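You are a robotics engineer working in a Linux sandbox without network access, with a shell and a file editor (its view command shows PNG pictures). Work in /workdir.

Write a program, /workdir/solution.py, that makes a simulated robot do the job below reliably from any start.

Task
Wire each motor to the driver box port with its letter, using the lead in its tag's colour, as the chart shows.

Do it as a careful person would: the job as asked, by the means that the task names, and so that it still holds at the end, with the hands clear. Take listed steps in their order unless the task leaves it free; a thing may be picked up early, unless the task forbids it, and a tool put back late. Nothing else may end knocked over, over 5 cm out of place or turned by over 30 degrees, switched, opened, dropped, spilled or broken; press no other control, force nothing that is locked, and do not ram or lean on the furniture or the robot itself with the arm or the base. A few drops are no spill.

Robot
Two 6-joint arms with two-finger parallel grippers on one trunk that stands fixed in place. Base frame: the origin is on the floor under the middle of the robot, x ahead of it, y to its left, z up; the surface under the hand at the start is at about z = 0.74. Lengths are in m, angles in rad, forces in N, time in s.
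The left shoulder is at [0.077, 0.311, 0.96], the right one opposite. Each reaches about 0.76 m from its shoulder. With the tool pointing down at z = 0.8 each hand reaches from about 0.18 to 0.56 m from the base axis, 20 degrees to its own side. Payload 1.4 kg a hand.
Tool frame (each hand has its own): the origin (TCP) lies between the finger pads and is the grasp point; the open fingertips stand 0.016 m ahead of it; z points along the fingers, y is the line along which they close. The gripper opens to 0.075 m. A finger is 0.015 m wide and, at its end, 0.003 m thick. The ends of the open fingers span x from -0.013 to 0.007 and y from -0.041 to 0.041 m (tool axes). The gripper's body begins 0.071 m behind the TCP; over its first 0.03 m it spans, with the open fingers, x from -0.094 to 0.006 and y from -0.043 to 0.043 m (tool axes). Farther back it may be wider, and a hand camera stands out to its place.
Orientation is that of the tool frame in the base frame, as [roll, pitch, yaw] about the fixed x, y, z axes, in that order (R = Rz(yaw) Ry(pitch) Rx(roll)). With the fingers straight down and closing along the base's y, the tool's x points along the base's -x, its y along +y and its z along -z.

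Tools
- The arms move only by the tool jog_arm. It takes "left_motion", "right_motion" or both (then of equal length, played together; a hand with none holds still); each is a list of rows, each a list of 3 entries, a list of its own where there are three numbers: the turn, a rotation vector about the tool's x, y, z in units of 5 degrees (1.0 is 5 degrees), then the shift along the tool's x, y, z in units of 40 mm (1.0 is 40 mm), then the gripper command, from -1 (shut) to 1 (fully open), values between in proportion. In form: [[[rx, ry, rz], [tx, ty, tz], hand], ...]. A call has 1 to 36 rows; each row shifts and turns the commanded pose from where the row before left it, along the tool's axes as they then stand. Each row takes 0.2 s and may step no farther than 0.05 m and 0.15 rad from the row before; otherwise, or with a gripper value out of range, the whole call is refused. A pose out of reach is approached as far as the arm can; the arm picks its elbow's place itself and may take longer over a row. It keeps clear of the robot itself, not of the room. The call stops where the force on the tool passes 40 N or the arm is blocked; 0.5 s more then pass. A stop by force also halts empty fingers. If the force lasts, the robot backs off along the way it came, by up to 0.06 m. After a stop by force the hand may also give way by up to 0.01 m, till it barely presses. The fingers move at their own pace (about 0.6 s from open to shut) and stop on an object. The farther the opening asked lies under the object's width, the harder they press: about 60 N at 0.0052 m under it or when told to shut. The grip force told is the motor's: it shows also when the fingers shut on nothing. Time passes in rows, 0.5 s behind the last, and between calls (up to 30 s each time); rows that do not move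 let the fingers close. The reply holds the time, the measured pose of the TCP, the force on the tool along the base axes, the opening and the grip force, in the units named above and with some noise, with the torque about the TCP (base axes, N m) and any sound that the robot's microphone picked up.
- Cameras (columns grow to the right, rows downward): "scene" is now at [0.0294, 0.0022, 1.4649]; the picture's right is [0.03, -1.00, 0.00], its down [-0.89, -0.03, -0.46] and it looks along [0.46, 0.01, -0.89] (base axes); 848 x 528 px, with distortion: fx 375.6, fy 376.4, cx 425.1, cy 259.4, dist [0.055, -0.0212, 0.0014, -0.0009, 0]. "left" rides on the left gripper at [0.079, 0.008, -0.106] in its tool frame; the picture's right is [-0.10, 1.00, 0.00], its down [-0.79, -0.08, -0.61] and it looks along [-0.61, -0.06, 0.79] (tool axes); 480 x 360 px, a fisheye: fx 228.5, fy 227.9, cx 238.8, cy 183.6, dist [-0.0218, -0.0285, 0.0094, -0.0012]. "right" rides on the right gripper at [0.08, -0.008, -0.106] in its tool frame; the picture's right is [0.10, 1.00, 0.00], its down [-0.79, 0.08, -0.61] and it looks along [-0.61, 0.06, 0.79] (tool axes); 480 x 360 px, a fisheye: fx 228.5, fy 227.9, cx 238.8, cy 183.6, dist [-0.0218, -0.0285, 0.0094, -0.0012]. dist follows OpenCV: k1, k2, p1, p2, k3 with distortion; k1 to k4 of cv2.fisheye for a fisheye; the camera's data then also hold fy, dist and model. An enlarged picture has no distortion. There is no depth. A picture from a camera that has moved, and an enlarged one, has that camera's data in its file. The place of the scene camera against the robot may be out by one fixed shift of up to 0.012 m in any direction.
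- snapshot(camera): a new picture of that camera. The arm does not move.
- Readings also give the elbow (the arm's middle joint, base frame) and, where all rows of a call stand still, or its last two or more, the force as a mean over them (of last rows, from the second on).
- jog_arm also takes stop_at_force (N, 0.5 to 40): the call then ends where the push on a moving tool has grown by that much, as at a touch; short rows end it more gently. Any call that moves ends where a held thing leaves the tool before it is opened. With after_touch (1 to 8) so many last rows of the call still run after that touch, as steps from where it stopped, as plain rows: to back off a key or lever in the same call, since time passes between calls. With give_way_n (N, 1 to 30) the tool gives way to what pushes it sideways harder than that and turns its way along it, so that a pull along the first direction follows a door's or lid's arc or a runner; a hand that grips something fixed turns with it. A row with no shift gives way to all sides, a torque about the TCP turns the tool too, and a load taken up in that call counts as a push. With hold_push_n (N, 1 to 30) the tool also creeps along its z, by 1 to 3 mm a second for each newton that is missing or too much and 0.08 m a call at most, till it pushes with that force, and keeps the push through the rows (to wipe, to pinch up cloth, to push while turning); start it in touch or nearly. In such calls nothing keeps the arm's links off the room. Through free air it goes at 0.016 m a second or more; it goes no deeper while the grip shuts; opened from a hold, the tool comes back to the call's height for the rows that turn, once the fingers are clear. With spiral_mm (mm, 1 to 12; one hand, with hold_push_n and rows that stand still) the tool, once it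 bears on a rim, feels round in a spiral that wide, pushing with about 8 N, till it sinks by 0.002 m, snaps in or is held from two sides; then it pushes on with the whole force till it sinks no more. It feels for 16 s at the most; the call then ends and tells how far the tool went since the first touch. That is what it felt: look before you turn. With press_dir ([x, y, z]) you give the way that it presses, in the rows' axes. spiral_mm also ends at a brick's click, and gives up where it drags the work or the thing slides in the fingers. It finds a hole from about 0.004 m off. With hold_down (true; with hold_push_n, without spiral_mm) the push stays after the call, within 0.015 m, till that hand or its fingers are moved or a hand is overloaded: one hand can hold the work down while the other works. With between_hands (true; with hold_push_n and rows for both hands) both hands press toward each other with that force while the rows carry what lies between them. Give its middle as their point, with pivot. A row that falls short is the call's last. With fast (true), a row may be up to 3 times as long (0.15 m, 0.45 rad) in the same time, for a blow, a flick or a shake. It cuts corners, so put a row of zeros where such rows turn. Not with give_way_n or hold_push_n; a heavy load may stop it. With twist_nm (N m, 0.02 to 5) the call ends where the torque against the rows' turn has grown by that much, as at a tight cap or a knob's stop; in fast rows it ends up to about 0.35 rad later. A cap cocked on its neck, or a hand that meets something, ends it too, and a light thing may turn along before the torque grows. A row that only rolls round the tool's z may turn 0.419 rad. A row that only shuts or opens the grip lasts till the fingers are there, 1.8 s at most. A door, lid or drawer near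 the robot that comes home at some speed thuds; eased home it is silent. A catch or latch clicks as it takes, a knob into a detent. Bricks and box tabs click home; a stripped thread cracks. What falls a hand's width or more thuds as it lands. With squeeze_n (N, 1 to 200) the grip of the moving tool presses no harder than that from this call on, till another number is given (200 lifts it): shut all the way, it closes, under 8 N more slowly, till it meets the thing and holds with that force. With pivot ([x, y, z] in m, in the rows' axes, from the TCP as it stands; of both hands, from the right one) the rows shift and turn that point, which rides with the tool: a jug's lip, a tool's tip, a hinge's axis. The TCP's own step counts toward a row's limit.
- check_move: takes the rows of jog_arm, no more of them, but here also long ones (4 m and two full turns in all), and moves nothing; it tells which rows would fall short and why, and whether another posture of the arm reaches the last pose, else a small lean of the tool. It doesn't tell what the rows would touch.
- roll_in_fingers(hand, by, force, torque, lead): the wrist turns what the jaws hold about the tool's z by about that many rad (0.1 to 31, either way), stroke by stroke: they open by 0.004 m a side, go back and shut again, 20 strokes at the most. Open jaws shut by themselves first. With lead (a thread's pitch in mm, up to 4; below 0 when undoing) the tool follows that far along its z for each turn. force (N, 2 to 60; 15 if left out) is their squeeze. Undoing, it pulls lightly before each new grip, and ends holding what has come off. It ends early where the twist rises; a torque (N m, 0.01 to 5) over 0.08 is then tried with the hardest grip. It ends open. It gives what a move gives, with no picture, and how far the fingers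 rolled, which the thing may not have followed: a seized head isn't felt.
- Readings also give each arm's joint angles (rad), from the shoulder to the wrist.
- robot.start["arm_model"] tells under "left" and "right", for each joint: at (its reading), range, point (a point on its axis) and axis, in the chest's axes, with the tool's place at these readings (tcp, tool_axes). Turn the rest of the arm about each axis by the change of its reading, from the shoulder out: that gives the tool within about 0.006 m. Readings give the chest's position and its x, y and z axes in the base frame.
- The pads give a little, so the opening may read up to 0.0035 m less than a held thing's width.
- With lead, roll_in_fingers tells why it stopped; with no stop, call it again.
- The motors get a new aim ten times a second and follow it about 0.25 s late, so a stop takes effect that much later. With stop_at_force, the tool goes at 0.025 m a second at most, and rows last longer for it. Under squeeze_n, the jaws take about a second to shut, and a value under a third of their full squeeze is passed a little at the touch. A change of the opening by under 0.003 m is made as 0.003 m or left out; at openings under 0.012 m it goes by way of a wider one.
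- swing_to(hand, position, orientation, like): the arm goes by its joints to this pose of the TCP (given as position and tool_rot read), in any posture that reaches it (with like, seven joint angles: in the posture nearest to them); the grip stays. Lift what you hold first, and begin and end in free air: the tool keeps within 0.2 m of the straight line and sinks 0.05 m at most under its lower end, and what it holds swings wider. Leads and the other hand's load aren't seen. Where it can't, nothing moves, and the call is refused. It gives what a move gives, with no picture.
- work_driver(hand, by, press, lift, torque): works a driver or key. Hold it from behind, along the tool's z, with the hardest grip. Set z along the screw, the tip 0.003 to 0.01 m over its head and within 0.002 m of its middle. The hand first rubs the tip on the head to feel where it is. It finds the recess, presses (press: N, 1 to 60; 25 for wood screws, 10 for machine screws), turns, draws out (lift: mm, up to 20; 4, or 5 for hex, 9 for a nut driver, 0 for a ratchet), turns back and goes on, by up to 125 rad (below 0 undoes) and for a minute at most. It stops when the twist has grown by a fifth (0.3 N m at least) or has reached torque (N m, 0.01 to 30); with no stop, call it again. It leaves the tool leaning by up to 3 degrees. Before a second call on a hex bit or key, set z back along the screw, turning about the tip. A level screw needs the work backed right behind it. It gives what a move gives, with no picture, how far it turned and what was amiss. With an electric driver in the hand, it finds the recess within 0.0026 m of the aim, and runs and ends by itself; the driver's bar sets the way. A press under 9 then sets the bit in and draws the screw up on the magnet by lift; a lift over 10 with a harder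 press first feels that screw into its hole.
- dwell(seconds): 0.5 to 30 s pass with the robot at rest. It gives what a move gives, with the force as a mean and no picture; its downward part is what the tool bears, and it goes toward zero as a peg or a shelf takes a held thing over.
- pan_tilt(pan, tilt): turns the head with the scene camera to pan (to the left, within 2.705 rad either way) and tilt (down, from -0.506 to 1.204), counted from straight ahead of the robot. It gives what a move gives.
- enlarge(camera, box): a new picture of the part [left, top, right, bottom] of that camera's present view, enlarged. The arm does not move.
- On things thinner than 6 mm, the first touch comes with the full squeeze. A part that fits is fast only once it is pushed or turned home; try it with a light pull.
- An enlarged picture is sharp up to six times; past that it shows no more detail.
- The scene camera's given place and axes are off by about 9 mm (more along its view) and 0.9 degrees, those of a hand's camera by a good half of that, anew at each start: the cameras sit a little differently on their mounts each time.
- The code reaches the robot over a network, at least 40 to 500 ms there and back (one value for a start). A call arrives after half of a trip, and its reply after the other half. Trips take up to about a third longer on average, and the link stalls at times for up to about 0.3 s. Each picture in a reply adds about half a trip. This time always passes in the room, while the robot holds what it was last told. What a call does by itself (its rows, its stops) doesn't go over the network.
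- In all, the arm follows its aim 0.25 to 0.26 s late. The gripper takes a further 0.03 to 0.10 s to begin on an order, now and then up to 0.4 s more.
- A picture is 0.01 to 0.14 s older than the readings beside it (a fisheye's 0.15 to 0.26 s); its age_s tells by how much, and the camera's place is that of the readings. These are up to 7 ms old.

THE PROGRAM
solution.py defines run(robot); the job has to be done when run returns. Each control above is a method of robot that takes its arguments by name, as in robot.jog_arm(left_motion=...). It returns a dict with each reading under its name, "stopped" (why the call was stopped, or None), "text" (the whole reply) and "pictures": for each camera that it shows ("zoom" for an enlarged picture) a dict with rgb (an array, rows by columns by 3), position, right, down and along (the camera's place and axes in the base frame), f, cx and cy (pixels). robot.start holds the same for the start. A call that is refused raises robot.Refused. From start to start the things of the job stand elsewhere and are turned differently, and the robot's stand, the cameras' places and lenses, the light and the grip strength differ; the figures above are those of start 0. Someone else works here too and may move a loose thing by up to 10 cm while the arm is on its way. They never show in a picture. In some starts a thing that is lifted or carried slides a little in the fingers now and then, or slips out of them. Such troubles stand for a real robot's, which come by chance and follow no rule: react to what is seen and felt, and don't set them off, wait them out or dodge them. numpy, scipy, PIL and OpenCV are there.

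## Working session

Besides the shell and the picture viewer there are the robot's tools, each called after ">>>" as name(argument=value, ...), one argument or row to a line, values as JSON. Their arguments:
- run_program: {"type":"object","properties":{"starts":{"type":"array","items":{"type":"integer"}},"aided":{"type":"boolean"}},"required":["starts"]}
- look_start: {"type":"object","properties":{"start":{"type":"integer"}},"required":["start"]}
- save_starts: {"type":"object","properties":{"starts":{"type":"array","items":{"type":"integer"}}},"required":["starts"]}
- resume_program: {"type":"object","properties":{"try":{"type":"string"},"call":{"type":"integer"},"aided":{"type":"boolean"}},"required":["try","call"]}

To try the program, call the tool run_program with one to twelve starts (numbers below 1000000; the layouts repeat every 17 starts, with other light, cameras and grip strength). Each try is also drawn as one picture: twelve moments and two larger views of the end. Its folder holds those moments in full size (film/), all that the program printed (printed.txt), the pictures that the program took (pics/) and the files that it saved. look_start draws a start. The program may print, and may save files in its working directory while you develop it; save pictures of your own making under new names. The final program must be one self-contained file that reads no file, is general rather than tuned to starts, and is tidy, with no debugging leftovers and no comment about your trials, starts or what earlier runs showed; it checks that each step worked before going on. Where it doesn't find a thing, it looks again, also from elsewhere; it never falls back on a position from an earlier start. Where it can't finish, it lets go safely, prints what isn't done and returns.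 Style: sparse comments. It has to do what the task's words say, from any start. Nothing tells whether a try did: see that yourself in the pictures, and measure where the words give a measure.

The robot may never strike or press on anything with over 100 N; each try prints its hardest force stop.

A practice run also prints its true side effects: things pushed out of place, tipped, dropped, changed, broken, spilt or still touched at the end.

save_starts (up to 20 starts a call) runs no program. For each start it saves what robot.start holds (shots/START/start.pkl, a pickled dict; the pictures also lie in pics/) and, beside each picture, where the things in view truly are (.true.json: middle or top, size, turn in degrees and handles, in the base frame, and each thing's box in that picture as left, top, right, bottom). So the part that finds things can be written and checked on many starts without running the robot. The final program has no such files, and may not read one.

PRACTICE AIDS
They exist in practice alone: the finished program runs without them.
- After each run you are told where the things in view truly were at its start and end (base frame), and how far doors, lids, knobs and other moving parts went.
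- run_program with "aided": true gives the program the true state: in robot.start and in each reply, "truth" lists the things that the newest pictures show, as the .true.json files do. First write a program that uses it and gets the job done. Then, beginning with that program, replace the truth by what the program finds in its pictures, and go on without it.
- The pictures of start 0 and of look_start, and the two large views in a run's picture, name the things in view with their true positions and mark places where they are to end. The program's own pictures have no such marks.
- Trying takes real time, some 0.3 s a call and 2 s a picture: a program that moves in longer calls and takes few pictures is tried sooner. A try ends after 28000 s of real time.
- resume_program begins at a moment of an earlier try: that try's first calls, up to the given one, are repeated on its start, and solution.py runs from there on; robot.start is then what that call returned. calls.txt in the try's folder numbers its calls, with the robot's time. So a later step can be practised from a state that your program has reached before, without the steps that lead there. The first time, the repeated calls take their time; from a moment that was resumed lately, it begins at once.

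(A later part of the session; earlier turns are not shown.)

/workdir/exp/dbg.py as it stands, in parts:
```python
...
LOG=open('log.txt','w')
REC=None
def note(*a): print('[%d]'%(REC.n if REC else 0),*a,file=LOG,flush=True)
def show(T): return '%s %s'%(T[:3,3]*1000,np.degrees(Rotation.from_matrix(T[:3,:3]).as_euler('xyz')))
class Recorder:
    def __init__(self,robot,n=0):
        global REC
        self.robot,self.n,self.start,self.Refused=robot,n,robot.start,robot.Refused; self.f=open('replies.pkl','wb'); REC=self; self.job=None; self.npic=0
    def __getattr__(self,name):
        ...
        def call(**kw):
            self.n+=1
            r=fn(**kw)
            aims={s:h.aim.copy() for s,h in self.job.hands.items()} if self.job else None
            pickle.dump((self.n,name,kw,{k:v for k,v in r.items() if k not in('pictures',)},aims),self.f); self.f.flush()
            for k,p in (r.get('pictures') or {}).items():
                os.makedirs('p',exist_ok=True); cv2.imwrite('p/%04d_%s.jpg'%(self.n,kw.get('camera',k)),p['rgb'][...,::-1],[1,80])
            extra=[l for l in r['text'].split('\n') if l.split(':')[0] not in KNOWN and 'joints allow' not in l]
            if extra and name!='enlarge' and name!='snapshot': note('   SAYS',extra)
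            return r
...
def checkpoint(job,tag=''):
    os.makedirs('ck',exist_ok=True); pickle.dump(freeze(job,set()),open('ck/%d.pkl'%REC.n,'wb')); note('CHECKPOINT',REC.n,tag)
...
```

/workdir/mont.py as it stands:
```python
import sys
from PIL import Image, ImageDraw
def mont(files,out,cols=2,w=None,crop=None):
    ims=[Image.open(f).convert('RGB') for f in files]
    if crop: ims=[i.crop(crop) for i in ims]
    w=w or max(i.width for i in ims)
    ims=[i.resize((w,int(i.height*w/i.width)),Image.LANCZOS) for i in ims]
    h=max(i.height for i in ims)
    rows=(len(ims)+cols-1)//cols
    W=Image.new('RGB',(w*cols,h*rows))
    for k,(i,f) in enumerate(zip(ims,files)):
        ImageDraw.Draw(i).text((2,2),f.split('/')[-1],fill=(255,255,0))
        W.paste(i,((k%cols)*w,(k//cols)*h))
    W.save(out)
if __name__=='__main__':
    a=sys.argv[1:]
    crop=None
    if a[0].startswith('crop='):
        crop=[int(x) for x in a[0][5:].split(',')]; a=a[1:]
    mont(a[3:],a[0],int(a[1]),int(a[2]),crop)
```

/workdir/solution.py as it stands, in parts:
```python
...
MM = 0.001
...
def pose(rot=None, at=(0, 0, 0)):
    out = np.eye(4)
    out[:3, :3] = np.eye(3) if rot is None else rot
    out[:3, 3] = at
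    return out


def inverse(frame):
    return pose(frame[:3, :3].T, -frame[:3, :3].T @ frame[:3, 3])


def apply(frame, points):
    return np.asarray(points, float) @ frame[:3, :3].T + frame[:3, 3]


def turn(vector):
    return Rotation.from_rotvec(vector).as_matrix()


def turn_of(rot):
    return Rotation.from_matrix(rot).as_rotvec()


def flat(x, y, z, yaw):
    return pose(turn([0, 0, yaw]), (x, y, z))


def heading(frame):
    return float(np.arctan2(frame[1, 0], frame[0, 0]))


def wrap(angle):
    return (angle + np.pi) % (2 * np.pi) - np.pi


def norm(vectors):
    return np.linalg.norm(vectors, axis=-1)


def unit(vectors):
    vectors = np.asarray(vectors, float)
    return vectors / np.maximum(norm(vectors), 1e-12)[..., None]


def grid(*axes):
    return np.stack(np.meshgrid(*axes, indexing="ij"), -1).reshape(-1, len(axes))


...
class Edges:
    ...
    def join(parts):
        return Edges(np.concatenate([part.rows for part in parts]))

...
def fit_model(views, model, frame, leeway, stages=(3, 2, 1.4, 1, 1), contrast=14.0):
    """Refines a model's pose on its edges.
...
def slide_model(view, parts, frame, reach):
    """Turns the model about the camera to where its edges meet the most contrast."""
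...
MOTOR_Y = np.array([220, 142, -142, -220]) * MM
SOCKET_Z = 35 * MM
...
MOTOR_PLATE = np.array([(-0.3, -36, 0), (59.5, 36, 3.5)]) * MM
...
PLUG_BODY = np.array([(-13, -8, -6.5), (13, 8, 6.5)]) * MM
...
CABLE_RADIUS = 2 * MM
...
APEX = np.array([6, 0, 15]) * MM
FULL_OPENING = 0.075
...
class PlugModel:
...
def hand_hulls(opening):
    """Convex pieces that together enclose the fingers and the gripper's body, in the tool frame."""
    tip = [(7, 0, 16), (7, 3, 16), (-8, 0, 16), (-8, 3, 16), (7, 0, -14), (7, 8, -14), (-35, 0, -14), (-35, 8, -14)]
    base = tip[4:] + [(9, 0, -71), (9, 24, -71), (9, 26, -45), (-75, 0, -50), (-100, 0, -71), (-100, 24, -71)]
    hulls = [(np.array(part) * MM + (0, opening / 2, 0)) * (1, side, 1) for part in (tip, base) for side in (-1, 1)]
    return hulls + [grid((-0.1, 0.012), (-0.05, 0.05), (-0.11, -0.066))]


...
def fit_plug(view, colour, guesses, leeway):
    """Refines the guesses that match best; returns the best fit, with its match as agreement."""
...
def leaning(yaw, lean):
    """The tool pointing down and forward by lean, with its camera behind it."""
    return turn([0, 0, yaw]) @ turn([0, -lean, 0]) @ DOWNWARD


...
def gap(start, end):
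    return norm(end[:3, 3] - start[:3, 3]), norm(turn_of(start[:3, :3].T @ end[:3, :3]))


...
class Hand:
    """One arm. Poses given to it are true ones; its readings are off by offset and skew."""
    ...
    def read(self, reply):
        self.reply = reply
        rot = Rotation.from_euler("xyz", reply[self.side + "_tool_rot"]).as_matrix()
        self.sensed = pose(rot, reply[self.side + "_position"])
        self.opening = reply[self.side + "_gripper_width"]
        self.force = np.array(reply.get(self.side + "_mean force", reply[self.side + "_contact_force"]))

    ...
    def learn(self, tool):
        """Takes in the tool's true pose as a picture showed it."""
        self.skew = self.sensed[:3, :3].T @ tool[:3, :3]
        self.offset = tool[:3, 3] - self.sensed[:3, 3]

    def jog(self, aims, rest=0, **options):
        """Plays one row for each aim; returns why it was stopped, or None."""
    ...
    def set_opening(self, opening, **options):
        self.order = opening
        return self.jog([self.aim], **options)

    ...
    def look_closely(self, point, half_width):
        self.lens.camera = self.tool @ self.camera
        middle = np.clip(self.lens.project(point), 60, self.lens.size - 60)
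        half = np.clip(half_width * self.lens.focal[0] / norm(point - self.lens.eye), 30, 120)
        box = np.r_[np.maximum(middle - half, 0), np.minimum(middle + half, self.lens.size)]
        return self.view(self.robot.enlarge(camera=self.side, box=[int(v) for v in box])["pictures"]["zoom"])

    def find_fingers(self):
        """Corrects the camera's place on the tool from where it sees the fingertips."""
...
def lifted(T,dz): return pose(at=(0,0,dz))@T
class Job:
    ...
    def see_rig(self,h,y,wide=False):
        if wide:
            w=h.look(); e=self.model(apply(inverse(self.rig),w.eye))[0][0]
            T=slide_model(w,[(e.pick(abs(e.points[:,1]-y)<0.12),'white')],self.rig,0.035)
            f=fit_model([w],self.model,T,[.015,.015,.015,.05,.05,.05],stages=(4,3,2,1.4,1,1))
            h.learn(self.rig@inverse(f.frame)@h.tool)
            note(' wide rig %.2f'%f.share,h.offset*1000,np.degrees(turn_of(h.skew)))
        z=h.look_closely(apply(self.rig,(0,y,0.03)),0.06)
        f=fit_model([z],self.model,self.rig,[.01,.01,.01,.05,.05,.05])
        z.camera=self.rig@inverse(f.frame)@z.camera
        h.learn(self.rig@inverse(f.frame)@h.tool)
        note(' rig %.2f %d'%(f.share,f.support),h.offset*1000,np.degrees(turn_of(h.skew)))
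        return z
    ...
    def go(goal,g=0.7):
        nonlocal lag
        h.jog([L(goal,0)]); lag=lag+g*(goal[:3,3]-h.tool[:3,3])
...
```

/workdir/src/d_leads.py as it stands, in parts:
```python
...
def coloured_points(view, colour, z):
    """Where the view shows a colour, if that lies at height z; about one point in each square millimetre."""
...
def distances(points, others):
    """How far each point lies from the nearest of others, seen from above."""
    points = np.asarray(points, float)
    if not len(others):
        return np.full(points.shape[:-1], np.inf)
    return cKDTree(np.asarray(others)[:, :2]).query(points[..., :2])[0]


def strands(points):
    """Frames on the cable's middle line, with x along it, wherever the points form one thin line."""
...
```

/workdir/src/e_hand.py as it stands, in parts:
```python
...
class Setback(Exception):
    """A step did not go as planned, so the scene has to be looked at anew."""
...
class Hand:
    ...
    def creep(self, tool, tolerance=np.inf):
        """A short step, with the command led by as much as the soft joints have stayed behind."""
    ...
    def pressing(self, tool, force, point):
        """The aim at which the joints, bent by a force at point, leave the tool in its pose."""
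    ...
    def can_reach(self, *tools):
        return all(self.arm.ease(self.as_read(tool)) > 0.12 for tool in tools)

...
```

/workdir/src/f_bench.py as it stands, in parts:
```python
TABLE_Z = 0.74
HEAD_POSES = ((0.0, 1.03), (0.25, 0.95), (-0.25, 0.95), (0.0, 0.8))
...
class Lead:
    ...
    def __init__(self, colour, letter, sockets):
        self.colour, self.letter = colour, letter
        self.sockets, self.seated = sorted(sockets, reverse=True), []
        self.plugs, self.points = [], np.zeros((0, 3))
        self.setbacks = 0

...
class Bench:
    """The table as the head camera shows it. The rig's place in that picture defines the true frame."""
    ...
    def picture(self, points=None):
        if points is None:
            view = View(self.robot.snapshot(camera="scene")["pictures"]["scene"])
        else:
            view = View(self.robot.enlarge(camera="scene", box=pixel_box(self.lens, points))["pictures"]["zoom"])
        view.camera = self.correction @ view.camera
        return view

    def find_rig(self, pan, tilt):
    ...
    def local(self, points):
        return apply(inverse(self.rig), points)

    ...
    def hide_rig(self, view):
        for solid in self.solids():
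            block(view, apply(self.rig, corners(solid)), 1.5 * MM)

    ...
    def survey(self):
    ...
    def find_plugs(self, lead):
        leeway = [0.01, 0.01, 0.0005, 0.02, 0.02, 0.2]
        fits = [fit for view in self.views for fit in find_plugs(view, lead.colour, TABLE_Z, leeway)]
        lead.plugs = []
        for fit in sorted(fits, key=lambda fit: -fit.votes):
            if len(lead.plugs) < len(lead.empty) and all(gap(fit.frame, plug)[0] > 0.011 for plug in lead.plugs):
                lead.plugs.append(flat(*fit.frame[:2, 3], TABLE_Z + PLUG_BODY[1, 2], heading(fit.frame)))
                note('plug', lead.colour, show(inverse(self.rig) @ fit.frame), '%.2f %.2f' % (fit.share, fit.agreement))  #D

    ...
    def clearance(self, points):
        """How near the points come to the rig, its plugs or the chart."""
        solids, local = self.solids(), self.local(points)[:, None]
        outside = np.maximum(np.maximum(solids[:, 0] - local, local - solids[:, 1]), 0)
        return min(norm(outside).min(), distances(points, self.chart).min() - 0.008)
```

```bash
cd /workdir; cat > src/g_plan.py <<'E'
PICK_OPENING = 0.032
STAND_OFF = 0.045
RIG_END = MOTOR_Y[0] + MOTOR_PLATE[1, 1]


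def plug_grasp(lean):
    """The tool's pose in the plug's frame: the fingers hold the rear of the body and leave the nose free."""
    return pose(leaning(0, lean), (-8.5 * MM, 0, -5 * MM)) @ pose(at=-APEX)


def cable_grasp(lean):
    return pose(leaning(0, lean), (-2 * MM, 0, -CABLE_RADIUS)) @ pose(at=-APEX)


def hand_points(opening):
    """Points all over the fingers, the gripper's body and the camera, in the tool frame."""
    camera = np.r_[grid((0.079, 0.103), (-0.02, 0.02), (-0.138, -0.114)), [(0.009, 0, -0.075)]]
    pairs = np.array([pair for hull in hand_hulls(opening) + [camera] for pair in itertools.combinations(hull, 2)])
    points = np.concatenate([pairs[:, 0] + share * (pairs[:, 1] - pairs[:, 0]) for share in np.linspace(0, 1, 5)])
    return points[np.unique(np.round(points / (5 * MM)), axis=0, return_index=True)[1]]


OPEN_HAND = hand_points(PICK_OPENING)


def middle_of(plugs):
    nose = np.sum([plug[:3, 0] for plug in plugs], 0)
    return flat(*np.mean([plug[:3, 3] for plug in plugs], 0), np.arctan2(nose[1], nose[0]))


class Planner:
    """Chooses hands, grasps and places from what the bench last showed."""

    def __init__(self, bench, hands):
        self.bench, self.hands = bench, hands

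    def pairs(self, lead, plugs):
        """Which plug may go to which socket next, so that the cable neither loops nor twists."""
        if len(plugs) != len(lead.empty):
            return []
        middle = middle_of(plugs)
        pairs = list(zip(sorted(plugs, key=lambda plug: -middle[:3, 1] @ plug[:3, 3]), lead.empty))
        beside = self.bench.local(middle[:3, 3])[1] - np.mean(lead.empty)
        pairs = pairs[::-1] if beside > 0 else pairs
        return pairs[:1] if abs(beside) > 0.05 else pairs

    def plug_in(self, lead, plugs):
        """A hand and grasp that take one of the plugs straight to its socket: (hand, grasp, plug, socket)."""
        for x, y, _ in (self.bench.local(plug[:3, 3]) for plug in plugs):
            if x > (0.13 if abs(y) > RIG_END + 0.03 else -0.01):
                return None
        for plug, y in self.pairs(lead, plugs):
            seat = self.bench.seat(y)
            side = seat[1, 3] + 0.3 * plug[1, 3]
            for hand, lean in itertools.product(sorted(self.hands, key=lambda h: -h.sign * side), (40, 45, 35)):
                grasp = plug_grasp(np.radians(lean))
                if (self.bench.clearance(apply(plug @ grasp, OPEN_HAND)) > 4 * MM
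                        and hand.can_reach(plug @ grasp, seat @ pose(at=(0.015, 0, 0)) @ grasp,
                                           lifted(plug @ grasp, 0.06), seat @ pose(at=(-0.1, 0, 0.03)) @ grasp)):
                    return hand, grasp, plug, y
        return None

    def in_the_way(self, lead):
        """Another loose lead that touches this one."""
        for other in self.bench.leads:
            if other is not lead and not other.seated and np.sum(distances(other.points, lead.points) < 3 * MM) > 8:
                return other
        return None

    def grips(self, lead):
        """Tool poses on the cable, best first: at its bend, or behind its last loose plug."""
        bench, found = self.bench, []
        ends = [plug[:3, 3] for plug in lead.plugs] or lead.points[[np.argmax(bench.local(lead.points)[:, 0])]]
        others = bench.others(lead)
        frames = strands(lead.points)
        spans = distances([frame[:3, 3] for frame in frames], ends) if frames else np.zeros(0)
        wanted = 0.05 if lead.seated else np.max(spans, initial=0, where=spans < 0.2)
        for frame, span in zip(frames, spans):
            if span < 0.035 or abs(span - wanted) > 0.07:
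                continue
            crowding = max(0.0, 0.028 - distances(frame[:3, 3], others))
            for yaw, lean in itertools.product((0, np.pi), np.radians([15, 25, 35])):
                tool = frame @ flat(0, 0, 0, yaw) @ cable_grasp(lean)
                askew = abs(wrap(heading(frame) + yaw - heading(bench.rig)))
                found.append((abs(span - wanted) + 4 * crowding + 0.06 * lean + 0.02 * askew, askew, tool))
        for _, askew, tool in sorted(found, key=lambda item: item[0]):
            if askew < 1.7 and bench.clearance(apply(tool, OPEN_HAND)) > 0.012:
                yield tool

    def flight(self, lead, grip, goal, span):
        """The way for a lead held at grip: out from behind the rig, across in the air, and down."""
        rig, height = self.bench.rig, 0.8 * span + 0.02
        start = self.bench.local(grip[:3, 3])
        behind = any(self.bench.local(plug[:3, 3])[0] > 0 for plug in lead.plugs) or not lead.plugs
        outward = np.sign(start[1]) * max(0.0, RIG_END + 0.09 - abs(start[1])) * behind
        back = min(0.0, -span - start[0]) * behind
        out = pose(at=rig[:3, :3] @ (back, outward, height)) @ grip
        over = pose(at=rig[:3, :3] @ (0.2 * span, 0, height)) @ goal
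        return [lifted(grip, 0.02), out, over, lifted(goal, 0.004)]

    def shift(self, lead, aside):
        """A hand and its way for laying the lead before its sockets, or aside: (hand, grip, way)."""
        bench = self.bench
        if len(lead.points) < 100:
            return None
        fallback, others = None, bench.others(lead)
        usable = ((hand, grip) for grip in self.grips(lead) for hand in self.hands if hand.can_reach(grip, lifted(grip, 0.05)))
        for hand, grip in itertools.islice(usable, 0, 24, 3):
            here = middle_of(lead.plugs) if lead.plugs else self.guess_middle(lead, grip)
            span = min(norm((here - grip)[:2, 3]) + 0.02, 0.19)
            for move in self.places(lead, here, others, aside):
                way = self.flight(lead, grip, move @ grip, span)
                if not hand.can_reach(way[2], way[3], way[1]) or bench.clearance(apply(way[3], OPEN_HAND)) < 0.012:
                    continue
                if len(lead.plugs) != len(lead.empty) or self.plug_in(lead, [move @ plug for plug in lead.plugs]):
                    return hand, grip, way
                fallback = fallback or (hand, grip, way)
        return fallback

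    def guess_middle(self, lead, grip):
        far = lead.points[np.argmax(distances(lead.points, [grip[:3, 3]]))]
        toward = unit(far - grip[:3, 3])
        return flat(*(grip[:3, 3] + 0.15 * toward)[:2], TABLE_Z + PLUG_BODY[1, 2], np.arctan2(toward[1], toward[0]))

    def places(self, lead, here, others, aside):
        """Moves that bring the lead's plugs from here to a free place, best first."""
        bench, found = self.bench, []
        x_now, y_now, _ = bench.local(here[:3, 3])
        if aside:
            spots = grid((-0.06, -0.02, 0.02), np.sign(y_now) * np.arange(0.34, 0.57, 0.02), np.radians([-20, 0, 20]))
            wanted, ground = y_now, lead.points[::15]
        else:
            wanted = np.mean(lead.empty)
            spots = grid((-0.07, -0.1), wanted + np.arange(-0.3, 0.301, 0.025), np.radians([-30, -15, 0, 15, 30]))
            ground = apply(here, grid((-0.02, 0, 0.02), (-0.03, 0.03) if len(lead.empty) > 1 else (0,), [0]))
        moves = [bench.rig @ flat(x, y, PLUG_BODY[1, 2], yaw) @ inverse(here) for x, y, yaw in spots]
        room = distances([apply(move, ground) for move in moves], others).min(1)
        costs = np.abs(spots[:, 1] - wanted) + 0.15 * np.abs(spots[:, 2]) + 8 * np.maximum(0.03 - room, 0)
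        costs += 0.7 * np.abs(spots[:, 0] + (0.02 if aside else 0.07))
        return [moves[index] for index in np.argsort(costs)[:70]]
E
cat > src/h_job.py <<'E'
MOST_SETBACKS = 8
SEARCH = np.array([(0, 0), (0, 1.2), (1.5, 0), (-1.5, 0), (0, -1.5)]) * MM
WIGGLE = np.array([(5, 0), (0, 5), (-6, 0), (0, -5), (5, 0), (0, 5), (-3, 0), (0, 0)]) * MM


class Job:
    def __init__(self, robot):
        self.robot = robot
        self.bench = Bench(robot)
        self.hands = [Hand(robot, side) for side in ("left", "right")]
        self.planner = Planner(self.bench, self.hands)

    def park(self, hand):
        rest = pose(leaning(0, 0.3), (0.2, hand.sign * 0.53, 1.0))
        if gap(hand.tool, rest)[0] > 0.05:
            hand.move(lifted(hand.tool, max(0.0, TABLE_Z + 0.1 - hand.tool[2, 3])), rest)

    def prepare(self):
        for hand in self.hands:
            self.park(hand)
        if not any(self.bench.find_rig(*head) for head in HEAD_POSES):
            raise Setback("the driver box and the motors were not found")
        for hand in self.hands:
            for y in (0.15, 0.1, 0.2):
                hand.order = FULL_OPENING
                hand.move(self.bench.rig @ pose(leaning(0, 0.2), (-0.16, hand.sign * y, 0.125)))
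                if hand.find_fingers() and self.see_rig(hand, hand.sign * y, reach=0.045):
                    break
            self.park(hand)

    def see_rig(self, hand, y, reach=0.0):
        """Learns where the hand truly is from its view of the rig around y; returns that view."""
        rig, model = self.bench.rig, self.bench.model
        if reach:
            view = hand.look()
            edges = model(self.bench.local(view.eye))[0][0]
            guess = slide_model(view, [(edges.pick(np.abs(edges.points[:, 1] - y) < 0.14), "white")], rig, reach)
            fit = fit_model([view], model, guess, [0.015] * 3 + [0.05] * 3, stages=(4, 3, 2, 1.4, 1, 1))
            note(' wide rig %.2f %d' % (fit.share, fit.support))  #D
            if fit.share < 0.45:
                return None
            hand.learn(rig @ inverse(fit.frame) @ hand.tool)
        view = hand.look_closely(apply(rig, (0, y, 0.03)), 0.06)
        fit = fit_model([view], model, rig, [0.008] * 3 + [0.04] * 3)
        note(' rig %.2f %d' % (fit.share, fit.support), np.sqrt(np.diag(fit.spread))[:3] * 1000, 'moved at socket', (apply(inverse(rig) @ fit.frame, (0, y, SOCKET_Z)) - (0, y, SOCKET_Z)) * 1000)  #D
        if fit.share < 0.45 or fit.support < 25:
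            return None
        view.camera = rig @ inverse(fit.frame) @ view.camera
        hand.learn(rig @ inverse(fit.frame) @ hand.tool)
        note('  offset', hand.offset * 1000, np.degrees(turn_of(hand.skew)))  #D
        return view

    def see_held(self, hand, colour, view=None):
        """Finds how the plug lies in the fingers."""
        plug, leeway = hand.tool @ hand.held, [0.003] * 3 + [0.1] * 3
        view = view or hand.look_closely(plug[:3, 3], 0.028)
        fit = fit_model([view], PlugModel(colour), plug, leeway)
        if fit.share < 0.75 or fit.support < 18:
            note('  held fit poor %.2f %d' % (fit.share, fit.support))  #D
            view = hand.look_closely(plug[:3, 3], 0.03)
            guesses = [plug @ pose(turn([0, pitch, 0]), (0, 0, z)) for pitch in np.radians(np.arange(-40, 41, 10))
                       for z in (0, -4 * MM, 4 * MM, -8 * MM)]
            fit = fit_plug(view, colour, guesses, [0.005, 0.002, 0.005, 0.05, 0.2, 0.05])
        note('  held', show(plug_grasp(np.radians(40)) @ inverse(hand.tool) @ fit.frame), '%.2f %d' % (fit.share, fit.support), hand.opening)  #D
        if fit.share < 0.6 or fit.support < 12 or not 0.01 < hand.opening < 0.019:
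            raise Setback(f"the {colour} plug is not in the fingers as it should be")
        hand.held = inverse(hand.tool) @ fit.frame
        in_plug = apply(inverse(hand.held), np.array([APEX, (-0.008, 0, 0.016), (-0.057, 0, -0.04)]))
        if in_plug[1:, 0].max() > PLUG_BODY[1, 0] - MM or in_plug[0, 0] < PLUG_BODY[0, 0] - 2 * MM or in_plug[0, 2] > 2 * MM:
            raise Setback(f"the {colour} plug is held badly")

    def pick(self, hand, grasp, plug, colour):
        hand.order = PICK_OPENING
        hand.move(lifted(plug @ grasp, 0.1), lifted(plug @ grasp, 0.04))
        view = hand.look_closely(plug[:3, 3], 0.055)
        fits = find_plugs(view, colour, plug[2, 3] - PLUG_BODY[1, 2], [0.01] * 3 + [0.06, 0.06, 0.2], plug[:3, 3], 0.035)
        fits = [fit for fit in fits if gap(fit.frame, plug)[1] < 0.5]
        if not fits:
            raise Setback(f"the {colour} plug is not where it was seen")
        note(' seen', show(inverse(plug) @ fits[0].frame), '%.2f %.2f' % (fits[0].share, fits[0].agreement))  #D
        plug = min((fit.frame for fit in fits), key=lambda frame: gap(frame, plug)[0])
        hand.creep(lifted(plug @ grasp, 0.016))
        for _ in range(3):
            fit = fit_plug(hand.look_closely(plug[:3, 3], 0.03), colour, [plug], [0.005] * 3 + [0.04, 0.04, 0.1])
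            if fit.share < 0.55 or fit.agreement < 0.6:
                raise Setback(f"the {colour} plug is no longer between the fingers")
            plug = fit.frame
            miss = apply(inverse(plug), apply(hand.tool, APEX) - apply(plug @ grasp, APEX) + plug[:3, 3])
            note(' plug %.2f %.2f' % (fit.share, fit.agreement), 'miss', miss * 1000)  #D
            if np.all(np.abs(miss) < np.array([2.5, 2.5, 2]) * MM):
                break
            hand.creep(plug @ grasp, 1.5 * MM)
        hand.set_opening(0.0)
        hand.held = inverse(hand.tool) @ plug
        hand.move(lifted(hand.tool, 0.035), speed=0.12)
        self.see_held(hand, colour)

    def carry(self, hand, y):
        """Takes the held plug round the end of the rig to the front of a socket."""
        rig, plug = self.bench.rig, hand.tool @ hand.held
        x, now, _ = self.bench.local(plug[:3, 3])
        way = []
        if x > -0.06:
            way.append(pose(at=rig[:3, :3] @ (-0.09 - x, 0, 0.012)) @ plug)
        if abs(now - y) > 0.06:
            way.append(rig @ pose(at=(-0.075, y + 0.02 * np.sign(now - y), 0.055)))
        way.append(self.bench.seat(y) @ pose(at=(-STAND_OFF, 0, 0)))
        hand.move(*(stop @ inverse(hand.held) for stop in way), speed=0.16)

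    def insert(self, hand, colour, y):
        seat = self.bench.seat(y)

        def at(back, aside=(0, 0)):
            return seat @ pose(at=(-back, *aside)) @ inverse(hand.held)

        def push(tool, force, down=0.0):
            return hand.pressing(tool, seat[:3, :3] @ (force, 0, -down * force), apply(seat, (PLUG_BODY[1, 0], 0, 0)))

        def place():
            return (inverse(seat) @ hand.tool @ hand.held)[:3, 3]

        def look(reach):
            view = self.see_rig(hand, y, reach) or self.see_rig(hand, y, 0.035)
            if view is None:
                raise Setback("the socket is not to be seen")
            self.see_held(hand, colour, view)
            note('  place', show(inverse(seat) @ hand.tool @ hand.held))  #D

        for attempt, aside in enumerate(SEARCH):
            if attempt:
                hand.move(at(0.036), speed=0.1)
            look(0.0 if attempt else 0.025)
            hand.creep(at(0.028, aside))
            hand.creep(at(0.019, aside))
            look(0.0)
            hand.creep(at(0.013, aside))
            hand.creep(at(0.009, aside))
            note('  before', place() * 1000)  #D
            for round_ in range(3):
                touch = [] if round_ else [push(at(0.005, aside), force) for force in (0, 1.2, 2)]
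                hand.jog(touch + [push(at(0.005, aside + step), 2) for step in WIGGLE])
                miss = aside - place()[1:]
                note('  wiggled', place() * 1000)  #D
                if np.abs(miss).max() < 1.5 * MM:
                    break
                hand.lag += seat[:3, 1:3] @ miss
            peak = 23 + 1.5 * attempt
            forces = np.r_[np.linspace(5, peak, 6), peak, np.linspace(peak - 4, 0, 6)]
            hand.jog([push(at(0.002, aside), force, 0.15) for force in forces], may_stop=True)
            snapped = "snap" in str(hand.reply.get("heard"))
            note('  pushed', place() * 1000, hand.reply['stopped'], snapped)  #D
            hand.jog([push(at(0.002, aside), force) for force in (-1.5, -3)])
            note('  pulled', place() * 1000)  #D
            if place()[0] > -0.005 and (snapped or attempt):
                hand.jog([pose(at=hand.lag) @ hand.sensed])
                return
        raise Setback(f"the {colour} plug did not go into its socket")

    def let_go(self, hand):
        hand.set_opening(0.028)
        hand.held = None
        hand.move(pose(at=self.bench.rig[:3, :3] @ (-0.008, 0, 0.045)) @ hand.tool, speed=0.12)

    def connect(self, lead, hand, grasp, plug, y):
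        note('CONNECT', lead.colour, hand.side, y, show(inverse(self.bench.rig) @ plug))  #D
        self.pick(hand, grasp, plug, lead.colour)
        self.carry(hand, y)
        self.insert(hand, lead.colour, y)
        self.let_go(hand)
        lead.seated.append(y)

    def shift(self, lead, hand, grip, way):
        """Takes the lead by its cable and lays it down elsewhere."""
        note('SHIFT', lead.colour, hand.side, *(show(inverse(self.bench.rig) @ stop) for stop in [grip] + way))  #D
        hand.order = PICK_OPENING
        hand.move(lifted(grip, 0.11), lifted(grip, 0.035))
        tip = apply(grip, APEX)
        view = hand.look_closely(tip, 0.05)
        self.bench.hide_rig(view)
        near = [frame[:3, 3] for frame in strands(coloured_points(view, lead.colour, TABLE_Z + CABLE_RADIUS))
                if abs(frame[:3, 0] @ grip[:3, 1]) < 0.4]
        if distances(tip, near) > 0.022:
            raise Setback(f"the {lead.colour} cable is not where it was seen")
        cable = min(near, key=lambda point: norm(point - tip))
        note(' cable', (cable - tip) * 1000)  #D
        grip = pose(at=(cable - tip) * (1, 1, 0)) @ grip
        hand.move(lifted(grip, 0.012), lifted(grip, -0.012), speed=0.1)
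        hand.set_opening(0.0)
        note(' gripped', hand.opening, show(inverse(grip) @ hand.tool))  #D
        hand.held = inverse(lifted(hand.tool, TABLE_Z - apply(hand.tool, APEX)[2])) @ flat(*cable, heading(self.bench.rig))
        if FILM:  #D
            for stop in way:  #D
                hand.move(stop, speed=0.16); self.bench.picture(apply(stop, grid((-.2, .2), (-.2, .2), (-.1, .2)))); hand.look()  #D
        hand.move(*way[-1 if FILM else 0:], speed=0.16)
        self.let_go(hand)

    def put_down(self, hand):
        """After a setback: lays whatever the hand holds on the table and lets go."""
        if hand.held is not None:
            x = self.bench.local(apply(hand.tool, APEX))[0]
            near_rig = abs(self.bench.local(apply(hand.tool, APEX))[1]) < RIG_END + 0.03
            clear = pose(at=self.bench.rig[:3, :3] @ (min(0.0, -0.085 - x) * near_rig, 0, 0)) @ hand.tool
            hand.move(clear, lifted(clear, TABLE_Z + 3 * MM - apply(clear, APEX)[2]), speed=0.1)
            self.let_go(hand)

    def step(self, lead):
        """Brings one lead a step further."""
        bench, planner = self.bench, self.planner
        bench.find_plugs(lead)
        other = None if lead.seated else planner.in_the_way(lead)
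        if other is not None and not other.moved_aside:
            other.moved_aside = True
            bench.find_plugs(other)
            plan = planner.shift(other, aside=True)
            if plan:
                return self.shift(other, *plan)
        plan = planner.plug_in(lead, lead.plugs)
        if plan:
            return self.connect(lead, *plan)
        plan = planner.shift(lead, aside=False)
        if plan:
            return self.shift(lead, *plan)
        raise Setback(f"the {lead.colour} lead is out of sight or reach")

    def work(self):
        for _ in range(45):
            self.bench.survey()
            checkpoint(self)  #D
            todo = [lead for lead in self.bench.leads if lead.empty and lead.setbacks < MOST_SETBACKS]
            if not todo:
                return
            lead = min(todo, key=lambda lead: (lead.setbacks // 3, not lead.seated, round(lead.sockets[1] - lead.sockets[0], 2)))
            try:
                self.step(lead)
            except Setback as setback:
                note('SETBACK', setback)  #D
                lead.setbacks += 1
                if STRICT: return  #D
            for hand in self.hands:
                self.put_down(hand)
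                self.park(hand)
            if LIMIT and REC.t > LIMIT: return self.bench.survey()  #D


def run(robot):
    robot = Recorder(robot)  #D
    job = Job(robot)
    robot.job = job  #D
    try:
        job.prepare()
        job.work()
    except Setback as setback:
        print("Stopped:", setback)
    for lead in job.bench.leads:
        if lead.empty:
            print(f"Not done: motor {lead.letter} is not wired to port {lead.letter} with the {lead.colour} lead.")
E
sed -i 's/        self.setbacks = 0/        self.setbacks, self.moved_aside = 0, False/' src/f_bench.py
python3 - <<'E'
s=open('exp/dbg.py').read()
s=s.replace("REC=None\n","REC=None; FILM=False; STRICT=False; LIMIT=0\n")
s=s.replace("print('[%d]'%(REC.n if REC else 0),","print('[%d %.0fs]'%((REC.n,REC.t) if REC else (0,0)),")
s=s.replace("self.job=None; self.npic=0","self.job=None; self.npic=0; self.t=0")
s=s.replace("            aims={s:h.aim.copy() for s,h in self.job.hands.items()} if self.job else None","            self.t=r.get('time_s',self.t)\n            aims={h.side:(h.aim.copy(),h.tool) for h in self.job.hands} if self.job else None")
s=s.replace("pickle.dump((self.n,name,kw,{k:v for k,v in r.items() if k not in('pictures',)},aims),self.f)","pickle.dump((self.n,name,kw,dict({k:v for k,v in r.items() if k not in('pictures',)},cams={k:{a:b for a,b in p.items() if a!='rgb'} for k,p in (r.get('pictures') or {}).items()}),aims),self.f)")
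s=s.replace("[1,80]","[1,92]")
open('exp/dbg.py','w').write(s)
E
cat > build.sh <<'E'
#!/bin/bash
# build.sh [python statements or extra files]: debug build of src + exp/dbg.py into solution.py
cd /workdir
python3 - "$@" <<'PY'
import sys,glob,os
parts=[open(f).read().strip('\n') if os.path.exists(f) else f for f in sorted(glob.glob('src/*.py'))+['exp/dbg.py']+sys.argv[1:]]
open('solution.py','w').write('\n\n\n'.join(parts)+'\n')
PY
python3 -m py_compile solution.py
E
./build.sh "FILM=True; STRICT=True; LIMIT=90"
```

```text
(no output)
```

>>> run_program(
  starts=[7,10],
)

```text
start 7: the program ran to its end; ended at 46 s after 39 calls; force stops 0; side effects: rig red lead on the floor; rig red lead on the floor; picture: runs/017_start7/film.png
truly, at the start (base frame, m): red lead middle [0.573, -0.321, 0.743]; red plug middle [0.676, -0.314, 0.746], turned -103.0 degrees; red plug middle [0.663, -0.373, 0.746], turned -103.0 degrees; yellow lead middle [0.412, 0.503, 0.743]; yellow plug middle [0.512, 0.474, 0.746], turned -123.0 degrees; yellow plug middle [0.479, 0.424, 0.746], turned -123.0 degrees; green lead middle [0.424, -0.5, 0.743]; green plug middle [0.524, -0.474, 0.746], turned -59.0 degrees; green plug middle [0.493, -0.423, 0.746], turned -59.0 degrees; blue lead middle [0.58, 0.343, 0.743]; blue plug middle [0.677, 0.308, 0.746], turned -93.0 degrees; blue plug middle [0.681, 0.368, 0.746], turned -93.0 degrees
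truly, at the end (base frame, m): red lead middle [0.189, 0.249, 0.003]; red plug middle [0.272, 0.184, 0.006], turned -140.0 degrees; red plug middle [0.247, 0.181, 0.006], turned -119.0 degrees; yellow lead middle [0.412, 0.503, 0.743]; yellow plug middle [0.512, 0.474, 0.746], turned -123.0 degrees; yellow plug middle [0.479, 0.424, 0.746], turned -123.0 degrees; green lead middle [0.424, -0.5, 0.743]; green plug middle [0.524, -0.474, 0.746], turned -59.0 degrees; green plug middle [0.493, -0.423, 0.746], turned -59.0 degrees; blue lead middle [0.58, 0.343, 0.743]; blue plug middle [0.677, 0.308, 0.746], turned -93.0 degrees; blue plug middle [0.681, 0.368, 0.746], turned -93.0 degrees
Not done: motor X is not wired to port X with the red lead.
Not done: motor Y is not wired to port Y with the yellow lead.
Not done: motor Z is not wired to port Z with the green lead.
Not done: motor E is not wired to port E with the blue lead.

start 10: the program ran to its end; ended at 49 s after 41 calls; force stops 0; side effects: none; picture: runs/017_start10/film.png
truly, at the start (base frame, m): red lead middle [0.567, -0.348, 0.743]; red plug middle [0.663, -0.306, 0.746], turned -119.0 degrees; red plug middle [0.633, -0.358, 0.746], turned -119.0 degrees; yellow lead middle [0.41, 0.277, 0.743]; yellow plug middle [0.493, 0.341, 0.746], turned -70.0 degrees; yellow plug middle [0.514, 0.284, 0.746], turned -70.0 degrees; green lead middle [0.464, -0.456, 0.743]; green plug middle [0.522, -0.541, 0.746], turned -129.0 degrees; green plug middle [0.56, -0.494, 0.746], turned -129.0 degrees; blue lead middle [0.511, 0.161, 0.744]; blue plug middle [0.563, 0.072, 0.746], turned -88.0 degrees; blue plug middle [0.561, 0.132, 0.746], turned -88.0 degrees
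truly, at the end (base frame, m): red lead middle [0.351, -0.129, 0.75]; red plug middle [0.424, -0.209, 0.751], turned 93.0 degrees; red plug middle [0.433, -0.099, 0.75], turned -137.0 degrees; yellow lead middle [0.41, 0.277, 0.743]; yellow plug middle [0.493, 0.341, 0.746], turned -70.0 degrees; yellow plug middle [0.514, 0.284, 0.746], turned -70.0 degrees; green lead middle [0.464, -0.456, 0.743]; green plug middle [0.522, -0.541, 0.746], turned -129.0 degrees; green plug middle [0.56, -0.494, 0.746], turned -129.0 degrees; blue lead middle [0.511, 0.161, 0.744]; blue plug middle [0.563, 0.072, 0.746], turned -88.0 degrees; wiring chart middle [0.709, -0.01, 0.873], turned -93.0 degrees
Not done: motor X is not wired to port X with the red lead.
Not done: motor Y is not wired to port Y with the yellow lead.
Not done: motor Z is not wired to port Z with the green lead.
Not done: motor E is not wired to port E with the blue lead.
```

```bash
cd /workdir; cat runs/017_start7/log.txt runs/017_start7/printed.txt; cat runs/017_start10/log.txt runs/017_start10/printed.txt
```

```text
[5 4s] rig [494.6   9.2 761.7] [0.3 0.4 0.1] 0.91 924 ('Y', 'X', 'E', 'Z') ('X', 'Y', 'Z', 'E') ('red', 'yellow', 'green', 'blue')
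[8 8s]  wide rig 0.68 350
[9 8s]  rig 0.77 164 [0.3 0.  0.2] moved at socket [ 1.1  0.3 -0.5]
[9 8s]   offset [-16.8  11.1  -1.4] [ 0.3 -0.4  2. ]
[13 15s]  wide rig 0.68 379
[14 15s]  rig 0.80 172 [0.2 0.  0.2] moved at socket [0.5 0.3 0.1]
[14 15s]   offset [-16.2  14.8   1.2] [-1.2 -3.5 -0.7]
[17 19s] CHECKPOINT 17 
[17 19s] plug red [ 152.1 -372.5    6.3] [ -2.1   0.3 -13.3] 0.91 0.95
[17 19s] plug red [ 165.3 -313.8    6.3] [ -2.4  -0.2 -14.2] 0.83 0.96
[17 19s] SHIFT red right [  -1.7 -296.5   16. ] [-180.    15.  -117.1] [  -1.7 -296.5   36. ] [-180.    15.  -117.1] [-187.1 -346.   185.7] [-180.    15.  -117.1] [-199.5  126.6  185.7] [-180.    15.  -103.3] [-236.9  126.6   20. ] [-180.    15.  -103.3]
[19 23s]  cable [-6.4  2.1  2. ]
[21 26s]  gripped 0.0021 [1.5 0.8 1. ] [-0.3 -0.   0.3]
[35 40s]    SAYS ['heard: thud']
[39 45s] CHECKPOINT 39 
[39 45s] SETBACK the red lead is out of sight or reach
Not done: motor X is not wired to port X with the red lead.
Not done: motor Y is not wired to port Y with the yellow lead.
Not done: motor Z is not wired to port Z with the green lead.
Not done: motor E is not wired to port E with the blue lead.
[5 5s] rig [466.2 -92.6 753.8] [ 0.1 -0.4  0.5] 0.91 936 ('Y', 'X', 'E', 'Z') ('X', 'Y', 'Z', 'E') ('red', 'yellow', 'green', 'blue')
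[8 10s]  wide rig 0.71 439
[9 10s]  rig 0.81 167 [0.2 0.  0.2] moved at socket [ 0.7  0.3 -0.3]
[9 10s]   offset [10.8 18.  -6.3] [-4.4  0.7  0.6]
[13 16s]  wide rig 0.67 365
[14 16s]  rig 0.81 179 [0.2 0.  0.2] moved at socket [ 0.2 -0.6  0.5]
[14 16s]   offset [ 8.3  7.3 -1.6] [-0.7 -1.  -0.5]
[17 19s] CHECKPOINT 17 
[17 19s] plug red [ 202.3 -205.3    6.4] [  1.    0.1 -29.2] 0.98 0.95
[17 19s] plug red [ 172.7 -257.7    6.4] [ -0.5  -0.3 -29.8] 0.96 0.95
[17 19s] SHIFT red right [  69.  -304.9   16. ] [180.   15.  173.4] [  69.  -304.9   36. ] [180.   15.  173.4] [-159.3 -346.   163.5] [180.   15.  173.4] [-105.1   -2.7  163.5] [-180.    15.  -157.1] [-137.    -2.7   20. ] [-180.    15.  -157.1]
[19 24s]  cable [1.6 0.  2. ]
[21 26s]  gripped 0.0019 [-2.5 -0.6  2.3] [-0.1 -0.6 -0.3]
[39 43s] CHECKPOINT 39 
[39 43s] plug red [-25.8   0.6   6.8] [ -4.5  -3.3 -43.2] 0.88 0.97
[39 43s] plug red [ -34.2 -109.7    6.8] [ 3.8 -5.  -1.5] 0.75 0.96
[39 43s] CONNECT red left 0.22 [-25.8   0.6   6.5] [  0.    0.  -43.2]
[41 49s] SETBACK the red plug is not where it was seen
Not done: motor X is not wired to port X with the red lead.
Not done: motor Y is not wired to port Y with the yellow lead.
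Not done: motor Z is not wired to port Z with the green lead.
Not done: motor E is not wired to port E with the blue lead.
```

```bash
cd /workdir; ls runs/017_start7/p runs/017_start10/p; python3 mont.py tmp/a.png 4 480 runs/017_start7/p/00{18,23,24,26,27,29,30,32,33,38,39}* runs/017_start7/film/09*;  python3 mont.py tmp/b.png 4 480 runs/017_start10/p/00{23,24,26,27,29,30,32,33,38,39,41}* runs/017_start10/film/11*
```

```text
runs/017_start10/p:
0004_scene.jpg
0005_scene.jpg
0007_left.jpg
0008_left.jpg
0009_left.jpg
0012_right.jpg
0013_right.jpg
0014_right.jpg
0016_scene.jpg
0017_scene.jpg
0019_right.jpg
0023_scene.jpg
0024_right.jpg
0026_scene.jpg
0027_right.jpg
0029_scene.jpg
0030_right.jpg
0032_scene.jpg
0033_right.jpg
0038_scene.jpg
0039_scene.jpg
0041_left.jpg

runs/017_start7/p:
0004_scene.jpg
0005_scene.jpg
0007_left.jpg
0008_left.jpg
0009_left.jpg
0012_right.jpg
0013_right.jpg
0014_right.jpg
0016_scene.jpg
0017_scene.jpg
0019_right.jpg
0023_scene.jpg
0024_right.jpg
0026_scene.jpg
0027_right.jpg
0029_scene.jpg
0030_right.jpg
0032_scene.jpg
0033_right.jpg
0038_scene.jpg
0039_scene.jpgTraceback (most recent call last):
  File "/workdir/mont.py", line 20, in <module>
    mont(a[3:],a[0],int(a[1]),int(a[2]),crop)
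    ~~~~^^^^^^^^^^^^^^^^^^^^^^^^^^^^^^^^^^^^^
  File "/workdir/mont.py", line 4, in mont
    ims=[Image.open(f).convert('RGB') for f in files]
         ~~~~~~~~~~^^^
    fp = builtins.open(filename, "rb")
FileNotFoundError: [Errno 2] No such file or directory: 'runs/017_start7/p/0018*'
```

View /workdir/runs/017_start7/film.png

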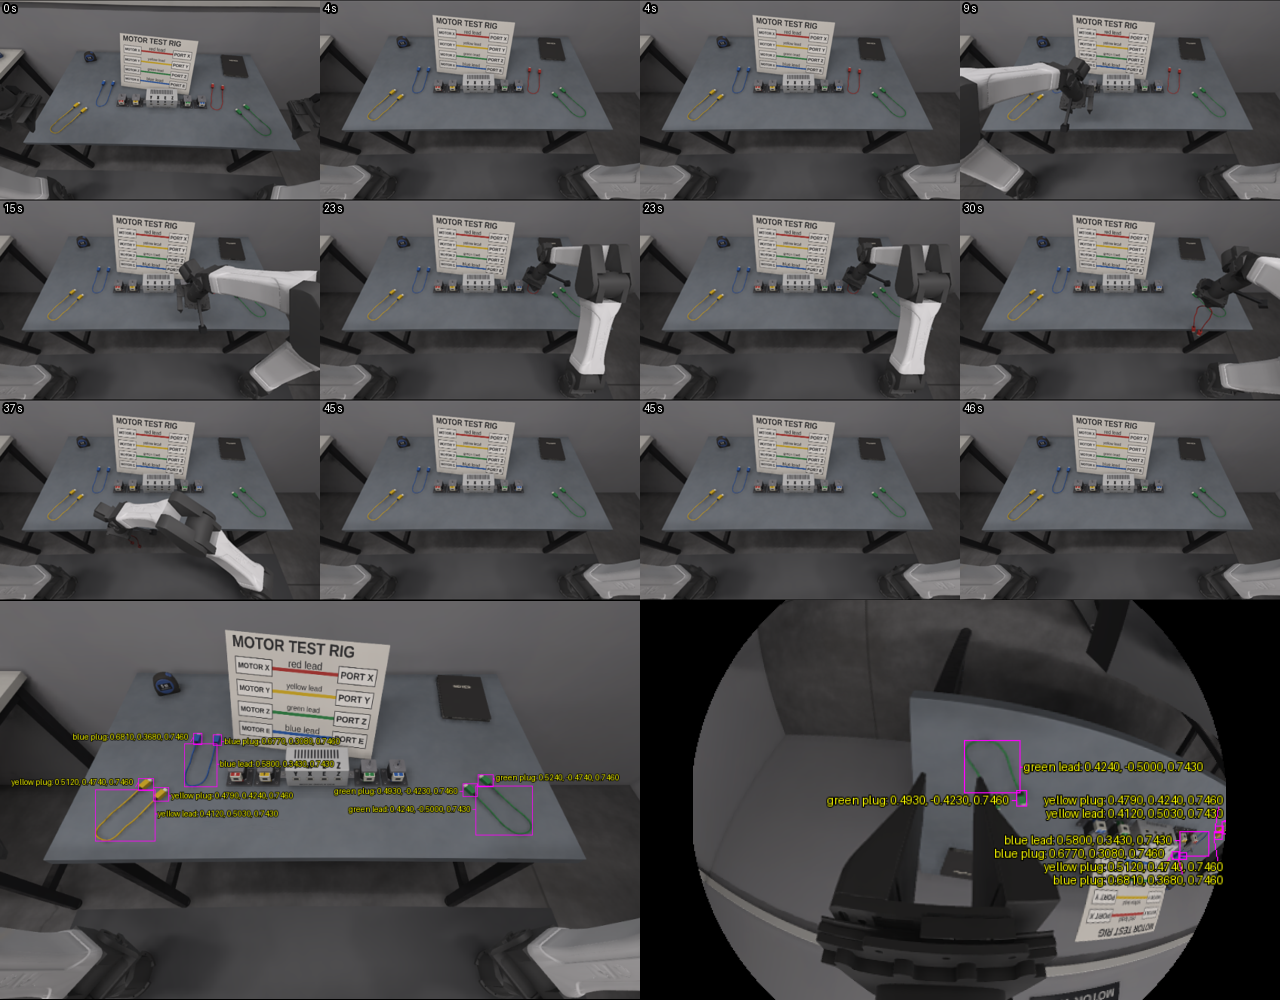

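```bash
cd /workdir; python3 mont.py tmp/a.png 4 480 runs/017_start7/p/00{19,23,24,26,27,29,30,32}* runs/017_start10/p/00{23,24,26,27,29,30,32,33,38,39,41}*
```

```text
(no output)
```

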